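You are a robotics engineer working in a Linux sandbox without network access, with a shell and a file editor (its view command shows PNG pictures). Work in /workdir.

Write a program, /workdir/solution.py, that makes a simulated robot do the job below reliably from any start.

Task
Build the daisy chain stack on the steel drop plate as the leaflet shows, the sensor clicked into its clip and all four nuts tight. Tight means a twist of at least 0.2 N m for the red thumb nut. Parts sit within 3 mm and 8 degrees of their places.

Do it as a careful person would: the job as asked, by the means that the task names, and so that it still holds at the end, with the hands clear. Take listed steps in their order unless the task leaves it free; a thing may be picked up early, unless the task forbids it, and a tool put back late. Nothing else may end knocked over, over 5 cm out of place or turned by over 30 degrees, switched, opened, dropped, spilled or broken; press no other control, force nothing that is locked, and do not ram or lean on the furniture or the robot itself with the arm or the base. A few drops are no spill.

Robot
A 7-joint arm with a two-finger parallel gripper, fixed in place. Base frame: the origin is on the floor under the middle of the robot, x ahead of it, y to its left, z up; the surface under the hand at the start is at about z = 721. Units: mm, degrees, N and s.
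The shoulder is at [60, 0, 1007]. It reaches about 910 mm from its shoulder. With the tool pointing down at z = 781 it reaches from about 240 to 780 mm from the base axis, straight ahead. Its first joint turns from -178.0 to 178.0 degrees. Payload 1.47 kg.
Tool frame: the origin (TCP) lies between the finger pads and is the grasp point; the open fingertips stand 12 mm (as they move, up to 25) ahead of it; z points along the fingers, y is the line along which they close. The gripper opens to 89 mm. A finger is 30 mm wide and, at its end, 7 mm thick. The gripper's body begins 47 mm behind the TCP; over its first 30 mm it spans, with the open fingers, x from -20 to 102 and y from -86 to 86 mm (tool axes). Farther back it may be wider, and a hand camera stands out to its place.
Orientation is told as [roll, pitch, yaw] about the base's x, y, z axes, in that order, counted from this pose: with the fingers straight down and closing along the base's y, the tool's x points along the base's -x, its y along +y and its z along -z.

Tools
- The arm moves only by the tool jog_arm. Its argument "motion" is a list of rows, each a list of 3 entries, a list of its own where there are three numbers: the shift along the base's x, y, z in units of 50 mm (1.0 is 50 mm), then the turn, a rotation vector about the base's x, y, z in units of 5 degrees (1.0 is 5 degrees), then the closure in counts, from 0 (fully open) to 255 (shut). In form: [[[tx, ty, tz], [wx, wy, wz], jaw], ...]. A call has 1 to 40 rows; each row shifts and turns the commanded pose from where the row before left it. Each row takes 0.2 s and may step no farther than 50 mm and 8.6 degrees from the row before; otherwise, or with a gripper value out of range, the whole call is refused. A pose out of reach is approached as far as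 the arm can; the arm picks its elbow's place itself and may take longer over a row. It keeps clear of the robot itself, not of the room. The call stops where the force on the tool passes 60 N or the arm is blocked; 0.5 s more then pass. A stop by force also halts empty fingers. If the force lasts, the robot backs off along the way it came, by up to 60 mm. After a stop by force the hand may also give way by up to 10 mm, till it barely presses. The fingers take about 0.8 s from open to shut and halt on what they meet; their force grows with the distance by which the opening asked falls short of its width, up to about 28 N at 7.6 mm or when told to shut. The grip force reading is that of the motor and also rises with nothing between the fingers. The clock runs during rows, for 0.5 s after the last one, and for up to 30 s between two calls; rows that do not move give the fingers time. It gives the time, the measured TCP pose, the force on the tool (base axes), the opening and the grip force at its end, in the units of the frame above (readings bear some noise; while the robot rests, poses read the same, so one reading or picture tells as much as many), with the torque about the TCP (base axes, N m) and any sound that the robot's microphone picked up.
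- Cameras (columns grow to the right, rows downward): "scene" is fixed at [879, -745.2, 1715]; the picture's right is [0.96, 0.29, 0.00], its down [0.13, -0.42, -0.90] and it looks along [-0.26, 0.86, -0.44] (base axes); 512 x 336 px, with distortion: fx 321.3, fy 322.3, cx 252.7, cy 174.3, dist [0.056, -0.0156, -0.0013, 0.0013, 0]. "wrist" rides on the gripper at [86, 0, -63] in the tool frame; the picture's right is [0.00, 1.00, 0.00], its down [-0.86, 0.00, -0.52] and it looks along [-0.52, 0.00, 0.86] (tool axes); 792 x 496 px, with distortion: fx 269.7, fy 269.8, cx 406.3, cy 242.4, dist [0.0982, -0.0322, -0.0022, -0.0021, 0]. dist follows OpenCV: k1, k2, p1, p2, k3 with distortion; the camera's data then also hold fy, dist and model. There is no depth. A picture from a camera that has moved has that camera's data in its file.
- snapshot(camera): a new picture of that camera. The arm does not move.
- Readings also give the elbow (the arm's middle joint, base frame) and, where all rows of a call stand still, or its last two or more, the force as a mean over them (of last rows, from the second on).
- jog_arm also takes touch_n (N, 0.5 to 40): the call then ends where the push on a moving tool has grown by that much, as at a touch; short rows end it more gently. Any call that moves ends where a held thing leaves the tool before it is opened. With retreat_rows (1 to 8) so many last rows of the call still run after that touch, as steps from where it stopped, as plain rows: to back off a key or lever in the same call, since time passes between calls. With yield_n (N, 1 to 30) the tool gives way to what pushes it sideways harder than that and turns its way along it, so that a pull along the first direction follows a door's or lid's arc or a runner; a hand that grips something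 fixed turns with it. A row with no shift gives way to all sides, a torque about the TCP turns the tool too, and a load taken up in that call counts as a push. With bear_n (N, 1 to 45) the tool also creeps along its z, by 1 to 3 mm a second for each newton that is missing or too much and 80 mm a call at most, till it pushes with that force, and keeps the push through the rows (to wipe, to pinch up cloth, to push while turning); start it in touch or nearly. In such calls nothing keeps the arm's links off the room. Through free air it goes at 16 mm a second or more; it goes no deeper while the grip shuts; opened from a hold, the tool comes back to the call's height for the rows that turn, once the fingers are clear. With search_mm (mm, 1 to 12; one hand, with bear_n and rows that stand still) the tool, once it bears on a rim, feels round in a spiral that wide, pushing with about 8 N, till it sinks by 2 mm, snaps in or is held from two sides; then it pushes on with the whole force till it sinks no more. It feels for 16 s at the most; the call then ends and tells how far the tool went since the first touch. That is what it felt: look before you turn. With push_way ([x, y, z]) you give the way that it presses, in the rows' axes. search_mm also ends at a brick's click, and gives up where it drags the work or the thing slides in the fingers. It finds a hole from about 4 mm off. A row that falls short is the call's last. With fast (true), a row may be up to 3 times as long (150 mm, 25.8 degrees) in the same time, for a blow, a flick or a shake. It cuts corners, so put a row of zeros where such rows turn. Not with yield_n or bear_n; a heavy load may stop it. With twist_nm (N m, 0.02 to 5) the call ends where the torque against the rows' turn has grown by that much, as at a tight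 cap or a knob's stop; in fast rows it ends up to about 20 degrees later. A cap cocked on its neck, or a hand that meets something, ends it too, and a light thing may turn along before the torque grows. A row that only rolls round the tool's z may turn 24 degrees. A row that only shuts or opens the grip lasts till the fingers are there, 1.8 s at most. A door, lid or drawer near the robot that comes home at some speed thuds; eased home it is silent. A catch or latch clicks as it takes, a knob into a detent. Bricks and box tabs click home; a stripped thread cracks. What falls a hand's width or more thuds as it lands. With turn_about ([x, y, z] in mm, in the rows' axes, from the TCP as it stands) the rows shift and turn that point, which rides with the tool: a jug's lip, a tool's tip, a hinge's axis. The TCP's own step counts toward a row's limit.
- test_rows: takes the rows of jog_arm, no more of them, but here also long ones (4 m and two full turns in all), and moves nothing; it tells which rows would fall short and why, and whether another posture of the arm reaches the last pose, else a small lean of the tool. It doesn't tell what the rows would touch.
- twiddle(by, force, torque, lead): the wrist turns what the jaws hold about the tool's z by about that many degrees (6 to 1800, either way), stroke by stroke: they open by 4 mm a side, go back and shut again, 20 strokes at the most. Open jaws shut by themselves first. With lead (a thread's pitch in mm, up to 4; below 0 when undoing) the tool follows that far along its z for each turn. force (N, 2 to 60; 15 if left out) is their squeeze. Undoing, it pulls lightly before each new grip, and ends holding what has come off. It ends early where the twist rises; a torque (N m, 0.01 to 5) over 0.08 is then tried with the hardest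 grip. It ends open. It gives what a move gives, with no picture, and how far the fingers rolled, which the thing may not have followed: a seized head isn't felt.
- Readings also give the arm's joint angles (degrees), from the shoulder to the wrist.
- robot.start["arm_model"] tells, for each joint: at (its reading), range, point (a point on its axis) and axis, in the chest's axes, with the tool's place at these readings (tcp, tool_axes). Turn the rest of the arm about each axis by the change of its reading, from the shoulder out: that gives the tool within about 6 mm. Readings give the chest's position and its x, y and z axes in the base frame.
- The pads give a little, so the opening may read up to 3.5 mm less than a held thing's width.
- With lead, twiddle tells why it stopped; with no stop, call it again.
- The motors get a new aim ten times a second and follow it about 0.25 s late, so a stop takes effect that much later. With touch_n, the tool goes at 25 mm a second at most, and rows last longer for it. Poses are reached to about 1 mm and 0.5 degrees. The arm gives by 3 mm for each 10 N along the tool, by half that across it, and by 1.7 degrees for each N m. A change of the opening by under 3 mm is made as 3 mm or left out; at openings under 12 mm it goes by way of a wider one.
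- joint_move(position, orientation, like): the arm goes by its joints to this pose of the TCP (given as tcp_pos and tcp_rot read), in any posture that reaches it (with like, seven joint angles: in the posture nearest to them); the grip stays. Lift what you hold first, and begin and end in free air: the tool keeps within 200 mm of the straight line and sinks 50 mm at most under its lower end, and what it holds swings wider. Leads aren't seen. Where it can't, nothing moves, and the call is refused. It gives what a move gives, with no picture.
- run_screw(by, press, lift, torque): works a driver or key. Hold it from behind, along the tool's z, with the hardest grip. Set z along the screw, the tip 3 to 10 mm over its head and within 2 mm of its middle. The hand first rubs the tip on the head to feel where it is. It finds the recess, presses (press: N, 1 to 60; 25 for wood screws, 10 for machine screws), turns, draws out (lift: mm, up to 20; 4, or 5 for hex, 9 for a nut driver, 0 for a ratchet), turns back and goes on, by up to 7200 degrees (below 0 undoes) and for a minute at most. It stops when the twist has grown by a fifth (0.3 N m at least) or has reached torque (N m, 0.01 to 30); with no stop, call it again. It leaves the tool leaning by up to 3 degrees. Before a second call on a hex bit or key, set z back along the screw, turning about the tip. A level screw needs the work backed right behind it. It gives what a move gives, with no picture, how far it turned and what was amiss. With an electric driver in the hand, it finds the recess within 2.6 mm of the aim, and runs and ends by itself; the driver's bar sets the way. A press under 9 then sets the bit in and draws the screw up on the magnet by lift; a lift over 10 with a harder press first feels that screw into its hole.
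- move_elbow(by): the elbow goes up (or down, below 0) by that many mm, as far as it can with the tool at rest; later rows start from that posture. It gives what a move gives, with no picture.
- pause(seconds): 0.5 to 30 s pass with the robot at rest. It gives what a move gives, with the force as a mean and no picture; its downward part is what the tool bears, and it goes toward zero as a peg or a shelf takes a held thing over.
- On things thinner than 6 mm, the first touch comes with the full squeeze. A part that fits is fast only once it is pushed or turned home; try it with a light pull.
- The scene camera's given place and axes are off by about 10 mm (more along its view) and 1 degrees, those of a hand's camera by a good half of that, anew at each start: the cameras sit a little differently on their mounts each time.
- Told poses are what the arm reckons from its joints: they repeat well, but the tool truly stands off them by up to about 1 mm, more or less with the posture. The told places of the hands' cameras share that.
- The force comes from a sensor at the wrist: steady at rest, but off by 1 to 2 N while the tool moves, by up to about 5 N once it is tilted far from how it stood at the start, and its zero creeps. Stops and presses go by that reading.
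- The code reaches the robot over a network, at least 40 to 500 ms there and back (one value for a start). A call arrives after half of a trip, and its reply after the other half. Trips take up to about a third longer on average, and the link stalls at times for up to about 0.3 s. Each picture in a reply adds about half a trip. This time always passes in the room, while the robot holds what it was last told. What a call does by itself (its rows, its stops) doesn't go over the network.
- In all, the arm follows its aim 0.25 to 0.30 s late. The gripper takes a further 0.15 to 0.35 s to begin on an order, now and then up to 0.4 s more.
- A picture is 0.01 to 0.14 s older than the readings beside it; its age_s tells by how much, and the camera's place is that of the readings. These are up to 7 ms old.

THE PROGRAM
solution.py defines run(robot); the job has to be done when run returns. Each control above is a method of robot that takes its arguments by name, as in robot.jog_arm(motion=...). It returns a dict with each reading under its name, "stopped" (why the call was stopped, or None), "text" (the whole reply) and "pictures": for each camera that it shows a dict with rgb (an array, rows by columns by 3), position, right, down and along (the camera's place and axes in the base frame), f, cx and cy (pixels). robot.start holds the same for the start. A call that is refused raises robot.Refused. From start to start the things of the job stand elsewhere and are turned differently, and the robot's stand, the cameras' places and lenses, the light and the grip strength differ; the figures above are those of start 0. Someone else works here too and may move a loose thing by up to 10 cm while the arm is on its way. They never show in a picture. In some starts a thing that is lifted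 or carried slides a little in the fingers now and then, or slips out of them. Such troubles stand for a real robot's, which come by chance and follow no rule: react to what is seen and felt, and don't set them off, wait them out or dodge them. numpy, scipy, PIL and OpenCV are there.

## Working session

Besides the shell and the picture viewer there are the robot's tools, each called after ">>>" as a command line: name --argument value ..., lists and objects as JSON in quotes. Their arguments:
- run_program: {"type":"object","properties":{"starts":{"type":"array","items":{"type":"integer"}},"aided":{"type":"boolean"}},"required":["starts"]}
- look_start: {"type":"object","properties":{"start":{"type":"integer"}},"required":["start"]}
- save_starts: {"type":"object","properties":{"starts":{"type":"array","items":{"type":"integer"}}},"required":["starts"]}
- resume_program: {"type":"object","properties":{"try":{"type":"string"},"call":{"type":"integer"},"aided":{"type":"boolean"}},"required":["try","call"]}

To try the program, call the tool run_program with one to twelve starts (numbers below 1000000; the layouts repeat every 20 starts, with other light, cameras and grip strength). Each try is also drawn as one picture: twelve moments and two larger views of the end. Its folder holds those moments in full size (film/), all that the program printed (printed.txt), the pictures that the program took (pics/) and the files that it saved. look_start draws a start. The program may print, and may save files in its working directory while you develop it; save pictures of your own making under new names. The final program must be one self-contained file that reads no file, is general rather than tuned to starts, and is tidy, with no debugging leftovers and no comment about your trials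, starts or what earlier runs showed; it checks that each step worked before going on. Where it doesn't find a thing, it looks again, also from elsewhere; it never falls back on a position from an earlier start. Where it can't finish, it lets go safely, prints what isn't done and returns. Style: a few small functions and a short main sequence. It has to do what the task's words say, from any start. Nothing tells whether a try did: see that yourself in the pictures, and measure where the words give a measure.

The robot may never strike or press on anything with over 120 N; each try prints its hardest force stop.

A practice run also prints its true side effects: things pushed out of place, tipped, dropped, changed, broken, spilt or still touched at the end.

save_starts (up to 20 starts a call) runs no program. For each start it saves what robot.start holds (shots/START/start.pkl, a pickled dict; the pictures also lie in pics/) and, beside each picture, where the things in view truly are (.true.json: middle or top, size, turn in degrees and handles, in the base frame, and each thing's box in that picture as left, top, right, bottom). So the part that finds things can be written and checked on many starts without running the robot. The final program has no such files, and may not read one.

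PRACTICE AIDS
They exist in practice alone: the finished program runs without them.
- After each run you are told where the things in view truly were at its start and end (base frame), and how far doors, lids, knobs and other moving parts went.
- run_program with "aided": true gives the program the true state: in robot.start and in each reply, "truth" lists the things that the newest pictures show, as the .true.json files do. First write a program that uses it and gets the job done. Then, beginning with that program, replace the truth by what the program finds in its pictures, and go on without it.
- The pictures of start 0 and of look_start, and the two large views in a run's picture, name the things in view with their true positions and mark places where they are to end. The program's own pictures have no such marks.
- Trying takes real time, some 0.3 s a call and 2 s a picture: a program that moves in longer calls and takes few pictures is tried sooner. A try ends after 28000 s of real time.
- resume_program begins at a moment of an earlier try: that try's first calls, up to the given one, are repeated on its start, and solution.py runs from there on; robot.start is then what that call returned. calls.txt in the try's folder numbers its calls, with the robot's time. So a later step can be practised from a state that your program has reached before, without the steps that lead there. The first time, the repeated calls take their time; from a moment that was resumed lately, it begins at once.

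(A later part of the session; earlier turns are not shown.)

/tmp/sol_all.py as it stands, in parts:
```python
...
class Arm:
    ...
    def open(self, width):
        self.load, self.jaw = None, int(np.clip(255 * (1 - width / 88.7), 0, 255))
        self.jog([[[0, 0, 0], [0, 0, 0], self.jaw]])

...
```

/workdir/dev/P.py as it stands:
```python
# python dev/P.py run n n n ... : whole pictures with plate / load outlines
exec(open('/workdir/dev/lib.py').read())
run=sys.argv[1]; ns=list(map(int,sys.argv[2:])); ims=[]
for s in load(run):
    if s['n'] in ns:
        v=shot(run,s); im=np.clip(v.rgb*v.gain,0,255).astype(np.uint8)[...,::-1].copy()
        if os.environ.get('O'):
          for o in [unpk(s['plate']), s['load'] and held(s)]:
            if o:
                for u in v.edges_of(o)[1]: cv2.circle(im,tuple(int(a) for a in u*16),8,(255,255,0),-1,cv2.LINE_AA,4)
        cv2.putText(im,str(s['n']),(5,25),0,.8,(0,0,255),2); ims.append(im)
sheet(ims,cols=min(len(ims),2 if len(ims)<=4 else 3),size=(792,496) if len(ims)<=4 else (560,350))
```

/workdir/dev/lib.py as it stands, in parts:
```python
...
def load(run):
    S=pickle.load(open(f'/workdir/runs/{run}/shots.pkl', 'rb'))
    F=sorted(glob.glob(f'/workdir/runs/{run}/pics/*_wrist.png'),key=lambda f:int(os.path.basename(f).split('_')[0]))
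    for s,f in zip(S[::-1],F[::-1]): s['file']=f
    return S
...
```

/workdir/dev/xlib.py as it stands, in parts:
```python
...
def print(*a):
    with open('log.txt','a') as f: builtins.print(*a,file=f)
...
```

>>> run_program --starts '[320,321,322,323,324,325,326,327,328,329]' --aided true

```text
start 320: the program ran to its end; ended at 1663 s after 989 calls; force stops 0; side effects: none; picture: runs/034_start320/film.png
truly, at the start (base frame, mm): short silver spacer middle [575.0, 107.0, 727.0], turned 97.0 degrees; long brass spacer middle [501.0, 48.0, 733.0], turned -11.0 degrees; short silver spacer middle [384.0, 263.0, 727.0], turned -134.0 degrees; long brass spacer middle [672.0, 185.0, 733.0], turned 96.0 degrees; short silver spacer middle [521.0, 422.0, 727.0], turned 19.0 degrees; long brass spacer middle [669.0, 334.0, 733.0], turned 76.0 degrees; short silver spacer middle [505.0, 367.0, 727.0], turned 122.0 degrees; long brass spacer middle [390.0, 141.0, 733.0], turned -80.0 degrees; green daisy chain board middle [160.0, 468.0, 729.0], turned -82.0 degrees; blue daisy chain board middle [278.0, 623.0, 729.0], turned 11.0 degrees; red thumb nut middle [523.0, 319.0, 735.0], turned 55.0 degrees; red thumb nut middle [264.0, 258.0, 729.0], turned -124.0 degrees; red thumb nut middle [336.0, 230.0, 729.0], turned 4.0 degrees; red thumb nut middle [568.0, 243.0, 735.0], turned -75.0 degrees; purple shock sensor middle [404.0, 525.0, 729.0], turned -177.0 degrees; steel drop plate middle [360.0, 387.0, 751.0], turned -43.0 degrees
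truly, at the end (base frame, mm): green daisy chain board middle [348.0, 397.0, 755.0], turned -43.0 degrees; blue daisy chain board middle [349.0, 397.0, 781.0], turned -43.0 degrees; red thumb nut middle [327.0, 457.0, 782.0], turned 133.0 degrees; red thumb nut middle [288.0, 415.0, 782.0], turned -9.0 degrees; red thumb nut middle [409.0, 381.0, 782.0], turned 128.0 degrees; red thumb nut middle [369.0, 338.0, 782.0], turned 100.0 degrees; purple shock sensor middle [418.0, 333.0, 747.0], turned -42.0 degrees; steel drop plate middle [360.0, 387.0, 751.0], turned -43.0 degrees; daisy chain stack leaflet middle [585.0, 604.0, 854.0], turned -45.0 degrees

start 321: the program ran to its end; ended at 1429 s after 957 calls; force stops 0; side effects: none; picture: runs/034_start321/film.png
truly, at the start (base frame, mm): short silver spacer middle [557.0, 139.0, 719.0], turned -111.0 degrees; long brass spacer middle [476.0, 162.0, 725.0], turned 107.0 degrees; short silver spacer middle [528.0, 396.0, 719.0], turned 1.0 degrees; long brass spacer middle [494.0, 488.0, 725.0], turned 125.0 degrees; short silver spacer middle [411.0, 616.0, 719.0], turned 116.0 degrees; long brass spacer middle [507.0, 118.0, 725.0], turned 48.0 degrees; short silver spacer middle [755.0, 286.0, 719.0], turned 12.0 degrees; long brass spacer middle [571.0, 352.0, 731.0], turned -51.0 degrees; green daisy chain board middle [148.0, 531.0, 721.0], turned -78.0 degrees; blue daisy chain board middle [290.0, 654.0, 721.0], turned -152.0 degrees; red thumb nut middle [640.0, 159.0, 720.0], turned 166.0 degrees; red thumb nut middle [342.0, 360.0, 720.0], turned -16.0 degrees; red thumb nut middle [543.0, 531.0, 720.0], turned -3.0 degrees; red thumb nut middle [391.0, 308.0, 720.0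], turned -68.0 degrees; purple shock sensor middle [453.0, 531.0, 721.0], turned -45.0 degrees; steel drop plate middle [397.0, 450.0, 743.0], turned -42.0 degrees
truly, at the end (base frame, mm): green daisy chain board middle [384.0, 461.0, 747.0], turned -43.0 degrees; blue daisy chain board middle [385.0, 461.0, 773.0], turned -43.0 degrees; red thumb nut middle [406.0, 402.0, 773.0], turned 7.0 degrees; red thumb nut middle [363.0, 521.0, 773.0], turned 53.0 degrees; red thumb nut middle [324.0, 478.0, 773.0], turned -79.0 degrees; red thumb nut middle [446.0, 445.0, 773.0], turned 105.0 degrees; purple shock sensor middle [454.0, 397.0, 739.0], turned 137.0 degrees; steel drop plate middle [397.0, 451.0, 743.0], turned -43.0 degrees

start 322: the program ran to its end; ended at 1485 s after 945 calls; force stops 0; side effects: none; picture: runs/034_start322/film.png
truly, at the start (base frame, mm): short silver spacer middle [326.0, 324.0, 732.0], turned -9.0 degrees; long brass spacer middle [525.0, 196.0, 738.0], turned 16.0 degrees; short silver spacer middle [557.0, 109.0, 738.0], turned 113.0 degrees; long brass spacer middle [685.0, 29.0, 738.0], turned 94.0 degrees; short silver spacer middle [591.0, 377.0, 732.0], turned 142.0 degrees; long brass spacer middle [794.0, 117.0, 738.0], turned -120.0 degrees; short silver spacer middle [433.0, 76.0, 732.0], turned -4.0 degrees; long brass spacer middle [737.0, 90.0, 738.0], turned -150.0 degrees; green daisy chain board middle [270.0, 412.0, 735.0], turned -142.0 degrees; blue daisy chain board middle [392.0, 598.0, 735.0], turned 39.0 degrees; red thumb nut middle [641.0, 335.0, 734.0], turned 155.0 degrees; red thumb nut middle [678.0, 277.0, 734.0], turned 138.0 degrees; red thumb nut middle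 [558.0, 340.0, 734.0], turned 61.0 degrees; red thumb nut middle [345.0, 229.0, 734.0], turned 73.0 degrees; purple shock sensor middle [392.0, 491.0, 734.0], turned -117.0 degrees; steel drop plate middle [449.0, 304.0, 757.0], turned -49.0 degrees
truly, at the end (base frame, mm): green daisy chain board middle [437.0, 317.0, 761.0], turned -50.0 degrees; blue daisy chain board middle [436.0, 317.0, 786.0], turned -50.0 degrees; red thumb nut middle [379.0, 340.0, 787.0], turned 98.0 degrees; red thumb nut middle [451.0, 255.0, 787.0], turned 78.0 degrees; red thumb nut middle [423.0, 378.0, 787.0], turned 177.0 degrees; red thumb nut middle [495.0, 292.0, 787.0], turned -163.0 degrees; purple shock sensor middle [499.0, 244.0, 753.0], turned 132.0 degrees; steel drop plate middle [447.0, 304.0, 757.0], turned -50.0 degrees; daisy chain stack leaflet middle [744.0, 444.0, 859.0], turned -49.0 degrees

start 323: the program ran to its end; ended at 1693 s after 898 calls; force stops 0; side effects: none; picture: runs/034_start323/film.png
truly, at the start (base frame, mm): short silver spacer middle [439.0, 235.0, 725.0], turned 90.0 degrees; long brass spacer middle [289.0, 306.0, 725.0], turned 82.0 degrees; short silver spacer middle [474.0, 283.0, 725.0], turned -164.0 degrees; long brass spacer middle [509.0, 165.0, 725.0], turned 148.0 degrees; short silver spacer middle [545.0, 545.0, 719.0], turned -126.0 degrees; long brass spacer middle [548.0, 354.0, 731.0], turned -165.0 degrees; short silver spacer middle [605.0, 302.0, 719.0], turned 132.0 degrees; long brass spacer middle [722.0, 396.0, 725.0], turned -71.0 degrees; green daisy chain board middle [129.0, 594.0, 721.0], turned 35.0 degrees; blue daisy chain board middle [220.0, 460.0, 721.0], turned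 -71.0 degrees; red thumb nut middle [442.0, 608.0, 720.0], turned 99.0 degrees; red thumb nut middle [508.0, 391.0, 727.0], turned 71.0 degrees; red thumb nut middle [344.0, 401.0, 720.0], turned -128.0 degrees; red thumb nut middle [369.0, 240.0, 720.0], turned 174.0 degrees; purple shock sensor middle [273.0, 752.0, 721.0], turned -167.0 degrees; steel drop plate middle [354.0, 512.0, 743.0], turned -47.0 degrees
truly, at the end (base frame, mm): green daisy chain board middle [343.0, 524.0, 747.0], turned -47.0 degrees; blue daisy chain board middle [342.0, 524.0, 773.0], turned -48.0 degrees; red thumb nut middle [403.0, 502.0, 773.0], turned -1.0 degrees; red thumb nut middle [284.0, 545.0, 773.0], turned -135.0 degrees; red thumb nut middle [327.0, 584.0, 773.0], turned 18.0 degrees; red thumb nut middle [360.0, 463.0, 773.0], turned -51.0 degrees; purple shock sensor middle [408.0, 454.0, 739.0], turned 42.0 degrees; steel drop plate middle [354.0, 512.0, 743.0], turned -48.0 degrees

start 324: the program ran to its end; ended at 795 s after 474 calls; force stops 0; side effects: none; picture: runs/034_start324/film.png
truly, at the start (base frame, mm): short silver spacer middle [396.0, 296.0, 730.0], turned -89.0 degrees; long brass spacer middle [439.0, 541.0, 736.0], turned 90.0 degrees; short silver spacer middle [483.0, 193.0, 736.0], turned -99.0 degrees; long brass spacer middle [513.0, 536.0, 736.0], turned 78.0 degrees; short silver spacer middle [680.0, 295.0, 730.0], turned 30.0 degrees; long brass spacer middle [468.0, 465.0, 736.0], turned 104.0 degrees; short silver spacer middle [310.0, 337.0, 730.0], turned 126.0 degrees; long brass spacer middle [240.0, 354.0, 736.0], turned -178.0 degrees; green daisy chain board middle [312.0, 782.0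, 732.0], turned 44.0 degrees; blue daisy chain board middle [247.0, 648.0, 732.0], turned -32.0 degrees; red thumb nut middle [500.0, 293.0, 737.0], turned -120.0 degrees; red thumb nut middle [720.0, 247.0, 731.0], turned 1.0 degrees; red thumb nut middle [532.0, 140.0, 731.0], turned 168.0 degrees; red thumb nut middle [336.0, 285.0, 731.0], turned -166.0 degrees; purple shock sensor middle [419.0, 624.0, 732.0], turned 70.0 degrees; steel drop plate middle [373.0, 452.0, 754.0], turned -46.0 degrees
truly, at the end (base frame, mm): short silver spacer middle [344.0, 523.0, 744.0], turned -69.0 degrees; long brass spacer middle [439.0, 541.0, 736.0], turned 90.0 degrees; short silver spacer middle [298.0, 475.0, 744.0], turned 42.0 degrees; long brass spacer middle [513.0, 536.0, 736.0], turned 78.0 degrees; short silver spacer middle [128.0, 476.0, 730.0], turned -116.0 degrees; long brass spacer middle [468.0, 465.0, 736.0], turned 104.0 degrees; short silver spacer middle [421.0, 443.0, 744.0], turned 122.0 degrees; long brass spacer middle [240.0, 354.0, 736.0], turned -178.0 degrees; green daisy chain board middle [312.0, 782.0, 732.0], turned 44.0 degrees; blue daisy chain board middle [247.0, 648.0, 732.0], turned -32.0 degrees; red thumb nut middle [500.0, 293.0, 737.0], turned -120.0 degrees; red thumb nut middle [720.0, 247.0, 731.0], turned 1.0 degrees; red thumb nut middle [532.0, 140.0, 731.0], turned 168.0 degrees; red thumb nut middle [336.0, 285.0, 731.0], turned -166.0 degrees; purple shock sensor middle [428.0, 395.0, 750.0], turned -48.0 degrees; steel drop plate middle [373.0, 452.0, 754.0], turned -46.0 degrees
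Stopped: the silver spacer didn't go home. Not fitted: silver spacer, silver spacer, green board, brass spacer, brass spacer, brass spacer, brass spacer, blue board, thumb nut, thumb nut, thumb nut, thumb nut

start 325: the program ran to its end; ended at 1400 s after 888 calls; force stops 0; side effects: none; picture: runs/034_start325/film.png
truly, at the start (base frame, mm): short silver spacer middle [508.0, 194.0, 730.0], turned 119.0 degrees; long brass spacer middle [268.0, 279.0, 736.0], turned -22.0 degrees; short silver spacer middle [255.0, 374.0, 730.0], turned -22.0 degrees; long brass spacer middle [316.0, 684.0, 736.0], turned 144.0 degrees; short silver spacer middle [387.0, 180.0, 730.0], turned 178.0 degrees; long brass spacer middle [310.0, 373.0, 736.0], turned -85.0 degrees; short silver spacer middle [581.0, 250.0, 730.0], turned 164.0 degrees; long brass spacer middle [283.0, 338.0, 736.0], turned 51.0 degrees; green daisy chain board middle [109.0, 461.0, 732.0], turned 97.0 degrees; blue daisy chain board middle [203.0, 661.0, 732.0], turned 56.0 degrees; red thumb nut middle [428.0, 319.0, 737.0], turned 4.0 degrees; red thumb nut middle [452.0, 514.0, 731.0], turned -122.0 degrees; red thumb nut middle [441.0, 627.0, 731.0], turned 108.0 degrees; red thumb nut middle [395.0, 601.0, 731.0], turned 123.0 degrees; purple shock sensor middle [127.0, 712.0, 732.0], turned 1.0 degrees; red test lead middle [586.0, 155.0, 726.0]
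truly, at the end (base frame, mm): green daisy chain board middle [277.0, 510.0, 758.0], turned -39.0 degrees; blue daisy chain board middle [277.0, 510.0, 784.0], turned -39.0 degrees; red thumb nut middle [215.0, 523.0, 784.0], turned -51.0 degrees; red thumb nut middle [252.0, 568.0, 784.0], turned 152.0 degrees; red thumb nut middle [302.0, 453.0, 784.0], turned 21.0 degrees; red thumb nut middle [338.0, 497.0, 784.0], turned 42.0 degrees; purple shock sensor middle [350.0, 450.0, 750.0], turned 50.0 degrees; steel drop plate middle [289.0, 500.0, 754.0], turned -39.0 degrees

start 326: the program ran to its end; ended at 1271 s after 943 calls; force stops 0; side effects: none; picture: runs/034_start326/film.png
truly, at the start (base frame, mm): short silver spacer middle [704.0, -23.0, 733.0], turned -159.0 degrees; long brass spacer middle [620.0, 376.0, 739.0], turned 113.0 degrees; short silver spacer middle [579.0, -78.0, 733.0], turned -21.0 degrees; long brass spacer middle [489.0, 108.0, 739.0], turned -177.0 degrees; short silver spacer middle [388.0, 238.0, 733.0], turned 12.0 degrees; long brass spacer middle [316.0, -6.0, 739.0], turned 146.0 degrees; short silver spacer middle [615.0, 47.0, 739.0], turned 73.0 degrees; long brass spacer middle [378.0, 325.0, 739.0], turned -148.0 degrees; green daisy chain board middle [322.0, 437.0, 736.0], turned -112.0 degrees; blue daisy chain board middle [553.0, 470.0, 736.0], turned -178.0 degrees; red thumb nut middle [639.0, 217.0, 735.0], turned 7.0 degrees; red thumb nut middle [468.0, -109.0, 735.0], turned 18.0 degrees; red thumb nut middle [482.0, 26.0, 741.0], turned -144.0 degrees; red thumb nut middle [323.0, 146.0, 735.0], turned 140.0 degrees; purple shock sensor middle [637.0, 324.0, 735.0],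 turned 24.0 degrees; steel drop plate middle [472.0, 231.0, 758.0], turned -84.0 degrees
truly, at the end (base frame, mm): long brass spacer middle [447.0, 189.0, 767.0], turned -175.0 degrees; long brass spacer middle [504.0, 195.0, 767.0], turned -173.0 degrees; green daisy chain board middle [470.0, 247.0, 762.0], turned -84.0 degrees; blue daisy chain board middle [469.0, 248.0, 787.0], turned -84.0 degrees; red thumb nut middle [435.0, 300.0, 788.0], turned 26.0 degrees; red thumb nut middle [447.0, 189.0, 788.0], turned -109.0 degrees; red thumb nut middle [504.0, 195.0, 788.0], turned -14.0 degrees; red thumb nut middle [493.0, 306.0, 788.0], turned -95.0 degrees; purple shock sensor middle [479.0, 153.0, 753.0], turned -84.0 degrees; steel drop plate middle [471.0, 231.0, 758.0], turned -84.0 degrees; daisy chain stack leaflet middle [803.0, 319.0, 860.0], turned -91.0 degrees; red banana plug middle [538.0, -189.0, 733.0], turned -84.0 degrees

start 327: the program ran to its end; ended at 459 s after 259 calls; force stops 0; side effects: none; picture: runs/034_start327/film.png
truly, at the start (base frame, mm): long brass spacer middle [352.0, 515.0, 722.0], turned 100.0 degrees; short silver spacer middle [380.0, 453.0, 716.0], turned 123.0 degrees; long brass spacer middle [381.0, 133.0, 722.0], turned 32.0 degrees; long brass spacer middle [331.0, 208.0, 722.0], turned -6.0 degrees; short silver spacer middle [582.0, 424.0, 716.0], turned -25.0 degrees; green daisy chain board middle [10.0, 618.0, 719.0], turned 145.0 degrees; blue daisy chain board middle [313.0, 657.0, 719.0], turned 125.0 degrees; red thumb nut middle [602.0, 616.0, 718.0], turned -176.0 degrees; red thumb nut middle [532.0, 285.0, 718.0], turned 159.0 degrees; red thumb nut middle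 [278.0, 314.0, 718.0], turned -37.0 degrees; red test lead middle [571.0, 129.0, 713.0]; red banana plug middle [526.0, 241.0, 717.0], turned 24.0 degrees; yellow test lead middle [598.0, 24.0, 713.0]; yellow banana plug middle [642.0, 149.0, 716.0], turned -35.0 degrees; red banana plug middle [654.0, 237.0, 716.0], turned -25.0 degrees; yellow banana plug middle [695.0, 88.0, 716.0], turned -25.0 degrees
truly, at the end (base frame, mm): green daisy chain board middle [10.0, 618.0, 719.0], turned 145.0 degrees; blue daisy chain board middle [313.0, 657.0, 719.0], turned 125.0 degrees; steel drop plate middle [248.0, 487.0, 741.0], turned -41.0 degrees; daisy chain stack leaflet middle [415.0, 809.0, 843.0], turned -37.0 degrees
Stopped: the arm didn't get where it was sent. Not fitted: green board, brass spacer, brass spacer, brass spacer, brass spacer, blue board, thumb nut, thumb nut, thumb nut, thumb nut

start 328: the program ran to its end; ended at 1438 s after 851 calls; force stops 0; side effects: none; picture: runs/034_start328/film.png
truly, at the start (base frame, mm): short silver spacer middle [501.0, 464.0, 719.0], turned 3.0 degrees; long brass spacer middle [459.0, 365.0, 731.0], turned -175.0 degrees; short silver spacer middle [382.0, 409.0, 719.0], turned 66.0 degrees; long brass spacer middle [449.0, 507.0, 725.0], turned -163.0 degrees; short silver spacer middle [430.0, 137.0, 719.0], turned -111.0 degrees; long brass spacer middle [457.0, 281.0, 731.0], turned 104.0 degrees; long brass spacer middle [546.0, 441.0, 725.0], turned 162.0 degrees; green daisy chain board middle [34.0, 497.0, 721.0], turned 4.0 degrees; blue daisy chain board middle [115.0, 654.0, 721.0], turned -60.0 degrees; red thumb nut middle [361.0, 593.0, 720.0], turned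 -69.0 degrees; red thumb nut middle [535.0, 277.0, 720.0], turned -46.0 degrees; red thumb nut middle [408.0, 464.0, 720.0], turned 49.0 degrees; red thumb nut middle [320.0, 327.0, 720.0], turned 155.0 degrees; purple shock sensor middle [311.0, 536.0, 721.0], turned 154.0 degrees; red test lead middle [576.0, 91.0, 715.0]; yellow test lead middle [618.0, 43.0, 715.0]
truly, at the end (base frame, mm): green daisy chain board middle [245.0, 465.0, 747.0], turned -38.0 degrees; blue daisy chain board middle [244.0, 464.0, 772.0], turned -38.0 degrees; red thumb nut middle [183.0, 476.0, 773.0], turned -128.0 degrees; red thumb nut middle [271.0, 407.0, 773.0], turned 126.0 degrees; red thumb nut middle [307.0, 452.0, 773.0], turned -179.0 degrees; red thumb nut middle [219.0, 522.0, 773.0], turned -147.0 degrees; purple shock sensor middle [319.0, 405.0, 739.0], turned -37.0 degrees; steel drop plate middle [258.0, 454.0, 743.0], turned -38.0 degrees; daisy chain stack leaflet middle [491.0, 701.0, 845.0], turned -33.0 degrees

start 329: the program ran to its end; ended at 1474 s after 786 calls; force stops 0; side effects: none; picture: runs/034_start329/film.png
truly, at the start (base frame, mm): short silver spacer middle [425.0, 554.0, 727.0], turned 14.0 degrees; long brass spacer middle [624.0, 281.0, 733.0], turned -154.0 degrees; short silver spacer middle [479.0, 72.0, 727.0], turned 169.0 degrees; long brass spacer middle [677.0, 280.0, 733.0], turned -44.0 degrees; short silver spacer middle [146.0, 398.0, 727.0], turned 48.0 degrees; long brass spacer middle [629.0, 399.0, 733.0], turned 125.0 degrees; short silver spacer middle [46.0, 550.0, 727.0], turned -130.0 degrees; long brass spacer middle [398.0, 147.0, 733.0], turned 100.0 degrees; green daisy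 chain board middle [262.0, 335.0, 729.0], turned -45.0 degrees; blue daisy chain board middle [193.0, 636.0, 729.0], turned -44.0 degrees; red thumb nut middle [383.0, 597.0, 728.0], turned -30.0 degrees; red thumb nut middle [662.0, 473.0, 728.0], turned 133.0 degrees; red thumb nut middle [311.0, 602.0, 728.0], turned -132.0 degrees; red thumb nut middle [452.0, 493.0, 728.0], turned 179.0 degrees; purple shock sensor middle [116.0, 525.0, 729.0], turned -156.0 degrees; steel drop plate middle [315.0, 463.0, 751.0], turned -45.0 degrees
truly, at the end (base frame, mm): green daisy chain board middle [304.0, 475.0, 755.0], turned -45.0 degrees; blue daisy chain board middle [303.0, 475.0, 780.0], turned -45.0 degrees; red thumb nut middle [244.0, 494.0, 781.0], turned -61.0 degrees; red thumb nut middle [323.0, 414.0, 781.0], turned 58.0 degrees; red thumb nut middle [285.0, 535.0, 781.0], turned 143.0 degrees; red thumb nut middle [364.0, 455.0, 781.0], turned 20.0 degrees; purple shock sensor middle [371.0, 407.0, 747.0], turned -44.0 degrees; steel drop plate middle [315.0, 463.0, 751.0], turned -45.0 degrees; red banana plug middle [593.0, 219.0, 727.0], turned -54.0 degrees; red test lead middle [515.0, 113.0, 723.0]; daisy chain stack leaflet middle [540.0, 697.0, 853.0], turned -46.0 degrees
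```

```bash
cd /workdir; dev/M 034
```

```text
== 034_start320 done at: 206 251 295 355 405 530 576 638 682 755 893 1091 1274 1467 1658 
  INJECTED DROP green @242
  INJECTED DROP blue @453
== 034_start321 done at: 209 251 327 367 447 491 540 577 613 653 706 871 1026 1216 1424 
  put_on.line_up the thumb nut has slid in the fingers @830
== 034_start322 done at: 218 258 307 352 392 440 484 535 581 667 792 957 1124 1308 1480 
  INJECTED DROP blue @432
== 034_start323 done at: 317 425 476 557 615 668 714 763 810 903 952 1137 1360 1526 1685 
  put_on.line_up the sensor has slid in the fingers @104
  pick.grasp the silver spacer has moved @166
== 034_start324 done at: 239 284 325 
  pick.grasp the silver spacer isn't gripped squarely @198
   the silver spacer doesn't show on its seat @250
  lower_home the silver spacer didn't go home @281,318,355,392,429,466
== 034_start325 done at: 220 263 302 341 407 450 487 522 669 707 758 903 1068 1214 1393 
== 034_start326 done at: 228 263 299 336 378 415 452 487 531 564 688 835 985 1130 1266 
  INJECTED DROP blue @421
== 034_start327 done at: 209 261 309 354 415 
  pick.grasp.move the arm didn't get where it was sent @241
  recover.let_go.rise.move the arm didn't get where it was sent @243,245,247,249,251,253,255
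  give_up.recover.let_go.rise.move the arm didn't get where it was sent @257
  give_up.let_go.rise.move the arm didn't get where it was sent @259
== 034_start328 done at: 243 305 347 393 462 508 556 598 641 691 819 964 1120 1280 1430 
  pick.grasp the silver spacer has moved @236
  INJECTED DROP blue @445
== 034_start329 done at: 234 290 335 384 430 482 542 588 645 699 748 926 1101 1260 1467 
```

```bash
cd /workdir && W=900 dev/L 034_start327 228 245 | grep -v TRUE | cut -c1-900
```

```text
229 415 > on_seat.follow_plate steel [248.16 487.61 710.6 ] yaw -40.6 tilt 0.0/-32 s=0.48 match 0.48
229 415 > on_seat.rate silver [259.55 440.17 725.04] yaw -40.6 tilt 0.0/-32 s=0.41 loc [39.52 -28.6 14.44]
229 415 > .do_step DONE silver spacer
230 417 straighten {by: 200} [290.8 424.3 825.0] [0.1 0.2 -114.0] F [0.0 0.1 0.1] w 88.7 J7 -15 
235 423 > look_closely.search.find green board: green [9.76 618.25 710.7 ] yaw 144.6 tilt 0.0/-50 s=0.71
237 427 grasp.open [56.6 602.8 825.3] [0.0 10.7 -85.1] F [-0.2 0.3 0.5] w 28.9 J7 -21 
238 432 grasp.travel [9.7 619.5 825.8] [0.0 0.1 144.8] F [0.1 0.5 0.9] w 28.9 J7 121 
239 436 grasp.travel {touch_n: 8} [10.0 618.7 769.1] [0.0 0.0 144.8] F [-0.5 0.6 0.9] w 28.9 J7 120 
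240 436 > grasp.rate green [9.24 617.89 710.7 ] yaw 144.7 tilt 0.0/-74 s=0.63 loc [-266.19 -56.62 0.1 ]
241 438 grasp {touch_n: 4} [9.0 618.0 756.3] [-0.1 0.0 144.8] F [-0.4 0.2 0.5] w 28.9 J7 119 STOP 6: the arm was blocked (arm near the robots body)
241 438 MISHAP grasp the arm didnt get where it was sent
241 438 TEXT time: 438.3 | tcp_pos: [9.0 618.0 756.3] | tcp_rot: [-0.1 0.0 144.8] | force: [-0.4 0.2 0.5] | torque: [-0.04 -0.05 -0.01] | grip_width: 28.9 | finger_force: 0.1 | joint angles: [-70.4 -45.9 161.3 88.7 17.9 48.3 119.4] | elbow: [-6.1 235.8 1175.1] | joints allow a turn about the tools z of: [0.0 -300.0] | chest position: [-0.0 0.1 1007.0] | chest axes: [[1.0 0.0 0.0] [0.0 1.0 0.0] [0.0 0.0 1.0]] | stops so far: 1 | 6: the arm was blocked (arm near the robots body); the commanded pose is now the measured one
242 440 recover.let_go.open [9.1 617.9 756.1] [-0.1 0.0 144.8] F [-0.4 0.3 0.4] w 40.9 J7 119 
243 441 TEXT time: 441.0 | tcp_pos: [9.1 617.9 756.1] | tcp_rot: [-0.1 0.0 144.8] | force: [-0.5 0.2 0.4] | torque: [-0.03 -0.06 -0.01] | grip_width: 40.9 | finger_force: 0.0 | joint angles: [-70.4 -45.9 161.3 88.7 17.9 48.3 119.4] | elbow: [-6.3 236.9 1175.1] | joints allow a turn about the tools z of: [0.0 -300.0] | chest position: [-0.0 0.1 1007.0] | chest axes: [[1.0 0.0 0.0] [0.0 1.0 0.0] [0.0 0.0 1.0]] | stops so far: 2 | 1: the arm was blocked (arm near the robots body); the commanded pose is now the measured one
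244 442 recover.let_go.open [9.1 617.9 756.1] [-0.1 0.0 144.8] F [-0.5 0.3 0.4] w 53.6 J7 119 
245 443 TEXT time: 443.4 | tcp_pos: [9.1 617.9 756.1] | tcp_rot: [-0.1 0.0 144.8] | force: [-0.4 0.0 0.4] | torque: [0.0 -0.04 -0.01] | grip_width: 53.6 | finger_force: 0.0 | joint angles: [-70.4 -45.9 161.3 88.7 17.9 48.3 119.4] | elbow: [-6.3 236.9 1175.1] | joints allow a turn about the tools z of: [0.0 -300.0] | chest position: [-0.0 0.1 1007.0] | chest axes: [[1.0 0.0 0.0] [0.0 1.0 0.0] [0.0 0.0 1.0]] | stops so far: 3 | 1: the arm was blocked (arm near the robots body); the commanded pose is now the measured one
```

```bash
cd /workdir && W=220 dev/L 034_start324 188 252 | grep -v "\.open \|rise"; python dev/P.py 034_start324 196 248 250 2>&1 | tail -1
```

```text
191 331 > look_closely.search.find silver spacer: silver [482.05 193.05 729.2 ] yaw -0.0 tilt 0.0/53 s=0.54
194 336 grasp.travel [481.8 193.6 837.4] [0.0 -0.1 -95.1] F [0.2 -0.2 -0.1] w 30.0 J7 -61 
195 339 grasp.travel {touch_n: 8} [482.1 193.8 784.3] [0.0 -0.1 -95.3] F [0.3 -0.3 0.1] w 30.0 J7 -63 
196 339 > grasp.rate silver [482.32 192.97 729.2 ] yaw -0.0 tilt 0.0/68 s=0.44 loc [262.07 -99.9 6. ]
197 342 grasp {touch_n: 4} [481.9 193.9 755.8] [0.0 -0.1 -95.2] F [0.2 -0.2 0.1] w 30.0 J7 -64 
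198 348 MISHAP grasp the silver spacer isnt gripped squarely
205 358 > on_seat.follow_plate steel [373.04 451.08 723.2 ] yaw -46.1 tilt 0.0/-14 s=0.48 match 0.48
205 358 > on_seat.rate silver [301.17 481.76 737.01] yaw -46.1 tilt 0.0/-14 s=-0.01 loc [-71.94 -30.52 13.81]
210 364 > look_closely.search.find silver spacer: silver [485.81 191.91 729.2 ] yaw -0.0 tilt 0.0/-0 s=0.54
213 370 grasp.travel [486.3 191.9 837.0] [-0.2 -0.1 129.4] F [0.1 0.0 -0.1] w 29.6 J7 70 
214 373 grasp.travel {touch_n: 8} [486.1 191.9 784.5] [-0.2 -0.1 129.5] F [0.2 -0.1 0.1] w 29.6 J7 66 
215 373 > grasp.rate silver [485.34 192.23 729.2 ] yaw -0.0 tilt 0.0/139 s=0.49 loc [264.39 -98.54 6. ]
216 376 grasp {touch_n: 4} [486.1 192.0 756.8] [-0.2 -0.1 129.5] F [0.0 -0.1 -0.1] w 29.6 J7 64 
218 378 TRUE held off [-5.56 -0.43 -0.78] tilt 0
218 378 > sight_load 4.4
221 384 TRUE held off [-6.01 -0.13 -0.89] tilt 1
221 384 > line_up.follow_plate steel [372.71 450.77 723.2 ] yaw -46.0 tilt 0.0/-11 s=0.45 match 0.45
222 385 line_up.travel [301.6 482.1 838.2] [0.0 -0.1 -116.7] F [0.2 -0.4 -0.2] w 13.2 J7 1 foot [-71.84 -29.65 88.4 ] 
223 386 line_up.travel {touch_n: 8} [301.9 482.5 824.5] [0.0 -0.1 -116.7] F [0.2 0.1 0.0] w 13.2 J7 2 foot [-71.92 -29.16 74.7 ] 
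224 386 TRUE held off [-5.96 -0.12 -1.09] tilt 1
224 386 > line_up.sight_load 4.4
225 388 line_up [302.0 483.0 817.6] [0.0 0.0 -116.7] F [0.1 0.0 -0.2] w 13.2 J7 2 foot [-72.25 -28.66 67.8 ] 
226 389 line_up [301.9 482.8 814.8] [0.0 -0.1 -116.7] F [0.3 0.0 -0.2] w 13.2 J7 2 foot [-72.16 -28.91 65. ] 
226 389 > line_up steel [372.73 450.79 723.2 ] yaw -46.0 tilt 0.0/-6 s=0.45
227 392 feel_way_in.feel {touch_n: 4} [301.9 482.9 810.4] [0.0 -0.1 -116.7] F [0.2 -0.3 0.5] w 13.2 J7 2 foot [-72.23 -28.84 60.6 ] STOP 9: touch
228 393 feel_way_in.feel {touch_n: 8} [302.0 482.9 813.8] [0.0 0.0 -116.7] F [0.2 -0.3 0.0] w 13.2 J7 2 foot [-72.18 -28.73 64. ] 
229 394 feel_way_in [301.5 481.5 814.0] [0.0 -0.1 -116.7] F [0.4 -0.1 0.1] w 13.2 J7 2 foot [-71.51 -30.1 64.2 ] 
230 396 feel_way_in.feel {touch_n: 4} [301.6 481.9 810.5] [0.0 -0.1 -116.7] F [0.2 -0.1 0.6] w 13.2 J7 2 foot [-71.72 -29.75 60.7 ] STOP 8: touch
231 397 feel_way_in.feel {touch_n: 8} [301.2 481.5 813.7] [0.0 -0.1 -116.7] F [0.2 -0.3 -0.1] w 13.2 J7 2 foot [-71.71 -30.32 63.9 ] 
232 398 feel_way_in [302.8 484.2 813.6] [0.0 -0.1 -116.7] F [0.3 -0.2 -0.1] w 13.2 J7 2 foot [-72.54 -27.29 63.8 ] 
233 401 feel_way_in.feel {touch_n: 4} [302.9 484.2 810.4] [0.0 -0.1 -116.7] F [0.0 -0.2 0.8] w 13.2 J7 2 foot [-72.47 -27.22 60.6 ] STOP 8: touch
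234 402 feel_way_in.feel {touch_n: 8} [302.9 484.2 813.9] [0.0 -0.1 -116.7] F [0.3 -0.2 -0.1] w 13.2 J7 2 foot [-72.47 -27.22 64.1 ] 
235 403 feel_way_in [303.6 481.8 814.5] [0.0 0.0 -116.7] F [-0.2 -0.2 0.1] w 13.2 J7 2 foot [-70.28 -28.34 64.7 ] 
236 405 feel_way_in.feel {touch_n: 4} [303.2 482.2 810.4] [0.0 -0.1 -116.7] F [0.1 -0.2 0.6] w 13.2 J7 2 foot [-70.83 -28.39 60.6 ] STOP 9: touch
237 407 feel_way_in.feel {touch_n: 8} [303.4 482.0 813.6] [0.0 -0.1 -116.7] F [0.3 -0.1 -0.2] w 13.2 J7 2 foot [-70.54 -28.39 63.8 ] 
238 408 feel_way_in [300.9 482.7 813.9] [0.0 -0.1 -116.7] F [0.1 -0.1 0.0] w 13.2 J7 2 foot [-72.79 -29.7 64.1 ] 
239 410 feel_way_in.feel {touch_n: 4} [301.1 483.2 810.4] [0.0 -0.1 -116.7] F [0.2 0.0 0.7] w 13.2 J7 2 foot [-73.01 -29.21 60.6 ] STOP 8: touch
240 411 feel_way_in.feel {touch_n: 8} [300.8 482.8 813.7] [0.0 -0.1 -116.7] F [0.3 -0.2 -0.1] w 13.2 J7 2 foot [-72.93 -29.7 63.9 ] 
241 412 feel_way_in [300.4 480.5 813.8] [0.0 -0.1 -116.7] F [0.1 -0.2 -0.1] w 13.2 J7 2 foot [-71.55 -31.59 64. ] 
242 415 feel_way_in.feel {touch_n: 4} [300.7 480.1 804.4] [0.0 -0.1 -116.7] F [0.2 -0.2 0.1] w 13.2 J7 2 foot [-71.06 -31.65 54.6 ] 
243 418 lower_home.feel {touch_n: 7} [300.2 479.8 764.2] [0.0 -0.1 -116.7] F [0.2 -0.1 0.0] w 13.2 J7 2 foot [-71.19 -32.22 14.4 ] 
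250 426 > on_seat.follow_plate steel [372.68 450.78 723.2 ] yaw -46.0 tilt 0.0/-5 s=0.47 match 0.47
250 426 > on_seat.rate silver [301.84 483.26 737.16] yaw -46.0 tilt 0.0/-5 s=-0.03 loc [-72.58 -28.39 13.96]
250 426 MISHAP the silver spacer doesnt show on its seat
```

```bash
cd /workdir && grep -a "^19[89] \|^21[67] " runs/034_start324/log.txt | cut -c1-200; python dev/C.py 034_start324 2>/dev/null; cat dev/C.py | head -30; python dev/P.py 034_start324 196 208 215 218 224 248 250 2>&1 | tail -1
python - <<'E'
import pickle,glob,numpy as np
S=pickle.load(open('/workdir/runs/034_start327/shots.pkl','rb'))
for s in S[::2]: print(s['n'],s['name'][-30:],s['r']['joint angles'])
for f in sorted(glob.glob('/workdir/runs/0[2-3]*/shots.pkl')):
    S=pickle.load(open(f,'rb'))
    if not S: continue
    J=np.array([s['r']['joint angles'] for s in S])
    print(f.split('/')[3],'%.0f/%.0f'%(abs(J[:,2]).max(),J[:,1].min()),end=' | ')
E
```

```text
198 348 fetch.pick.grasp.shut.open  [487.5, 193.5, 757.2] [0.7, 0.1, -95.4] F [9.9, 0.2, -3.3] Tz 0.0 w 17.2 J7 -64   
198 348 MISHAP fetch.pick.grasp the silver spacer isn't gripped squarely
199 350 recover.let_go.open  [487.5, 193.4, 757.2] [0.7, 0.0, -95.4] F [-0.1, -0.4, 0.1] Tz 0.0 w 29.1 J7 -64   
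216 376 fetch.pick.grasp.move {'touch_n': 4} [486.1, 192.0, 756.8] [-0.2, -0.1, 129.5] F [0.0, -0.1, -0.1] Tz -0.01 w 29.6 J7 64   
217 378 fetch.pick.grasp.shut.open  [489.2, 195.1, 755.8] [-0.7, -0.1, 129.7] F [7.3, 4.4, -0.1] Tz 0.02 w 13.2 J7 64   
# python dev/C.py run:n[:x,y,z][:half] ... crops round a base point (default: between the fingertips)
exec(open('/workdir/dev/lib.py').read())
ims=[]
for a in sys.argv[1:]:
    a=a.split(':'); run=a[0]; s=[s for s in load(run) if s['n']<=int(a[1])][-1]
    v=shot(run,s); p=np.array(eval(a[2]),float) if len(a)>2 and a[2] else s['r']['tcp_pos']+rpy(s['r']['tcp_rot'])@[0,0,40]
    h=int(a[3]) if len(a)>3 else 70
    u=v.project(p[None])[0].clip([h,h],[792-h,496-h]).astype(int)
    im=cv2.resize(np.clip(v.rgb*v.gain,0,255).astype(np.uint8)[u[1]-h:u[1]+h,u[0]-h:u[0]+h,::-1],(320,320),interpolation=cv2.INTER_CUBIC)
    cv2.putText(im,run[9:]+' %d'%s['n'],(3,18),0,.6,(0,0,255),2); ims.append(im)
sheet(ims,cols=min(5,len(ims)),size=(320,320))
7 t_to_know.sweep.view_from.snap [63.1, -42.1, 26.6, 157.2, 24.3, 48.5, -18.5]
11 t_to_know.sweep.view_from.snap [28.4, -39.2, 11.6, 158.2, 10.6, 45.7, -8.2]
15 t_to_know.sweep.view_from.snap [-6.7, -38.2, -3.1, 158.2, -3.2, 44.9, 2.3]
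19 t_to_know.sweep.view_from.snap [10.3, 8.1, 11.8, 120.4, -3.5, 22.0, 2.3]
23 t_to_know.sweep.view_from.snap [34.8, 9.1, 31.5, 120.7, -11.6, 21.5, 8.3]
27 t_to_know.orbit.view_from.snap [28.9, 7.1, 16.6, 121.0, -2.2, 52.2, -133.7]
31 t_to_know.orbit.view_from.snap [34.5, 20.0, 11.9, 102.0, -4.0, 68.8, 3.2]
35 t_to_know.orbit.view_from.snap [37.6, 6.2, 7.6, 121.4, -1.2, 52.2, 136.4]
45 late.follow_plate.look_at.snap [39.8, 22.9, 27.0, 114.9, -14.3, 45.2, 5.9]
50 cate.look_closely.look_at.snap [50.5, 30.4, 29.9, 105.5, -20.0, 46.4, 8.5]
58 fetch.pick.snap [61.9, 44.1, 32.5, 101.9, -62.6, 55.0, -54.3]
72 cate.look_closely.look_at.snap [-106.3, -8.0, 116.2, 138.0, 11.8, 39.0, -14.9]
80 fetch.pick.snap [-113.2, -25.4, 132.8, 137.5, 38.6, 30.3, 3.8]
86 put_on.line_up.snap [-85.3, -27.9, 144.8, 120.2, 25.1, 39.4, -6.4]
99 seat.follow_plate.look_at.snap [-86.3, -21.7, 141.1, 119.6, 19.0, 44.8, -6.3]
105 cate.look_closely.look_at.snap [-101.8, -29.8, 148.6, 106.2, 19.8, 49.6, -18.1]
113 fetch.pick.snap [-95.1, -41.5, 147.2, 106.3, 32.2, 42.0, 23.8]
119 put_on.line_up.snap [-81.6, -34.3, 152.3, 100.2, 19.4, 50.3, -12.4]
133 seat.follow_plate.look_at.snap [-83.8, -33.5, 150.7, 100.0, 19.8, 51.8, -16.6]
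139 cate.look_closely.look_at.snap [-67.5, -16.3, 147.0, 125.0, 12.4, 42.1, -14.2]
147 fetch.pick.snap [-68.3, -27.8, 154.5, 125.9, 24.1, 30.6, -17.6]
153 put_on.line_up.snap [-82.5, -29.9, 143.0, 110.5, 24.0, 47.5, -16.1]
164 seat.follow_plate.look_at.snap [-85.4, -28.7, 142.2, 110.3, 23.1, 48.8, -18.8]
170 cate.look_closely.look_at.snap [-78.0, 6.5, 139.8, 148.8, -7.1, 36.5, -1.9]
178 fetch.pick.snap [-78.1, -12.9, 151.0, 149.7, 18.4, 19.9, -13.4]
184 put_on.line_up.snap [-76.1, -25.0, 151.8, 114.5, 16.8, 44.1, -11.7]
195 seat.follow_plate.look_at.snap [-76.1, -24.4, 147.5, 114.2, 18.1, 46.1, -16.9]
201 cate.look_closely.look_at.snap [-117.7, -35.3, 150.2, 104.4, 36.3, 28.3, -29.3]
209 fetch.pick.snap [-129.8, -58.5, 162.3, 68.2, 18.4, 56.1, -174.1]
215 put_on.line_up.snap [-71.0, -21.7, 135.5, 124.0, 22.5, 42.3, -16.3]
229 seat.follow_plate.look_at.snap [-73.0, -20.6, 133.0, 123.9, 21.9, 43.7, -20.3]
235 cate.look_closely.look_at.snap [-64.6, -31.7, 152.1, 105.5, 24.7, 37.5, -21.2]
020_start46 146/-71 | 020_start48 44/-40 | 020_start63 74/-70 | 020_start64 55/-57 | 020_start65 150/-60 | 020_start69 164/-58 | 020_start71 58/-42 | 020_start72 43/-59 | 021_start73 78/-61 | 021_start74 51/-62 | 021_start75 31/-39 | 021_start76 51/-58 | 021_start77 58/-61 | 021_start78 57/-57 | 021_start79 67/-58 | 021_start80 120/-60 | 022_start134 57/-41 | 022_start14 52/-42 | 022_start74 102/-40 | 022_start81 65/-40 | 022_start82 62/-41 | 022_start83 48/-40 | 022_start84 39/-41 | 022_start94 102/-40 | 024_start200 101/-60 | 024_start209 60/-41 | 024_start90 59/-60 | 024_start91 43/-39 | 024_start92 56/-41 | 024_start93 60/-42 | 024_start95 45/-41 | 024_start96 57/-58 | 024_start97 41/-41 | 024_start99 51/-40 | 025_start206 57/-50 | 025_start93 42/-41 | 026_start202 58/-41 | 026_start38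 49/-57 | 026_start44 41/-42 | 026_start54 37/-40 | 026_start82 77/-41 | 026_start85 52/-41 | 026_start86 52/-45 | 026_start87 53/-40 | 026_start88 35/-40 | 026_start98 51/-42 | 027_start88 45/-40 | 027_start93 59/-41 | 033_start310 57/-40 | 033_start330 51/-41 | 033_start350 45/-40 | 033_start370 46/-41 | 033_start38 35/-57 | 033_start58 37/-40 | 034_start320 52/-42 | 034_start321 60/-40 | 034_start322 63/-44 | 034_start323 42/-40 | 034_start324 35/-40 | 034_start325 45/-42 | 034_start326 38/-40 | 034_start327 165/-58 | 034_start328 45/-41 | 034_start329 54/-42 | 
```

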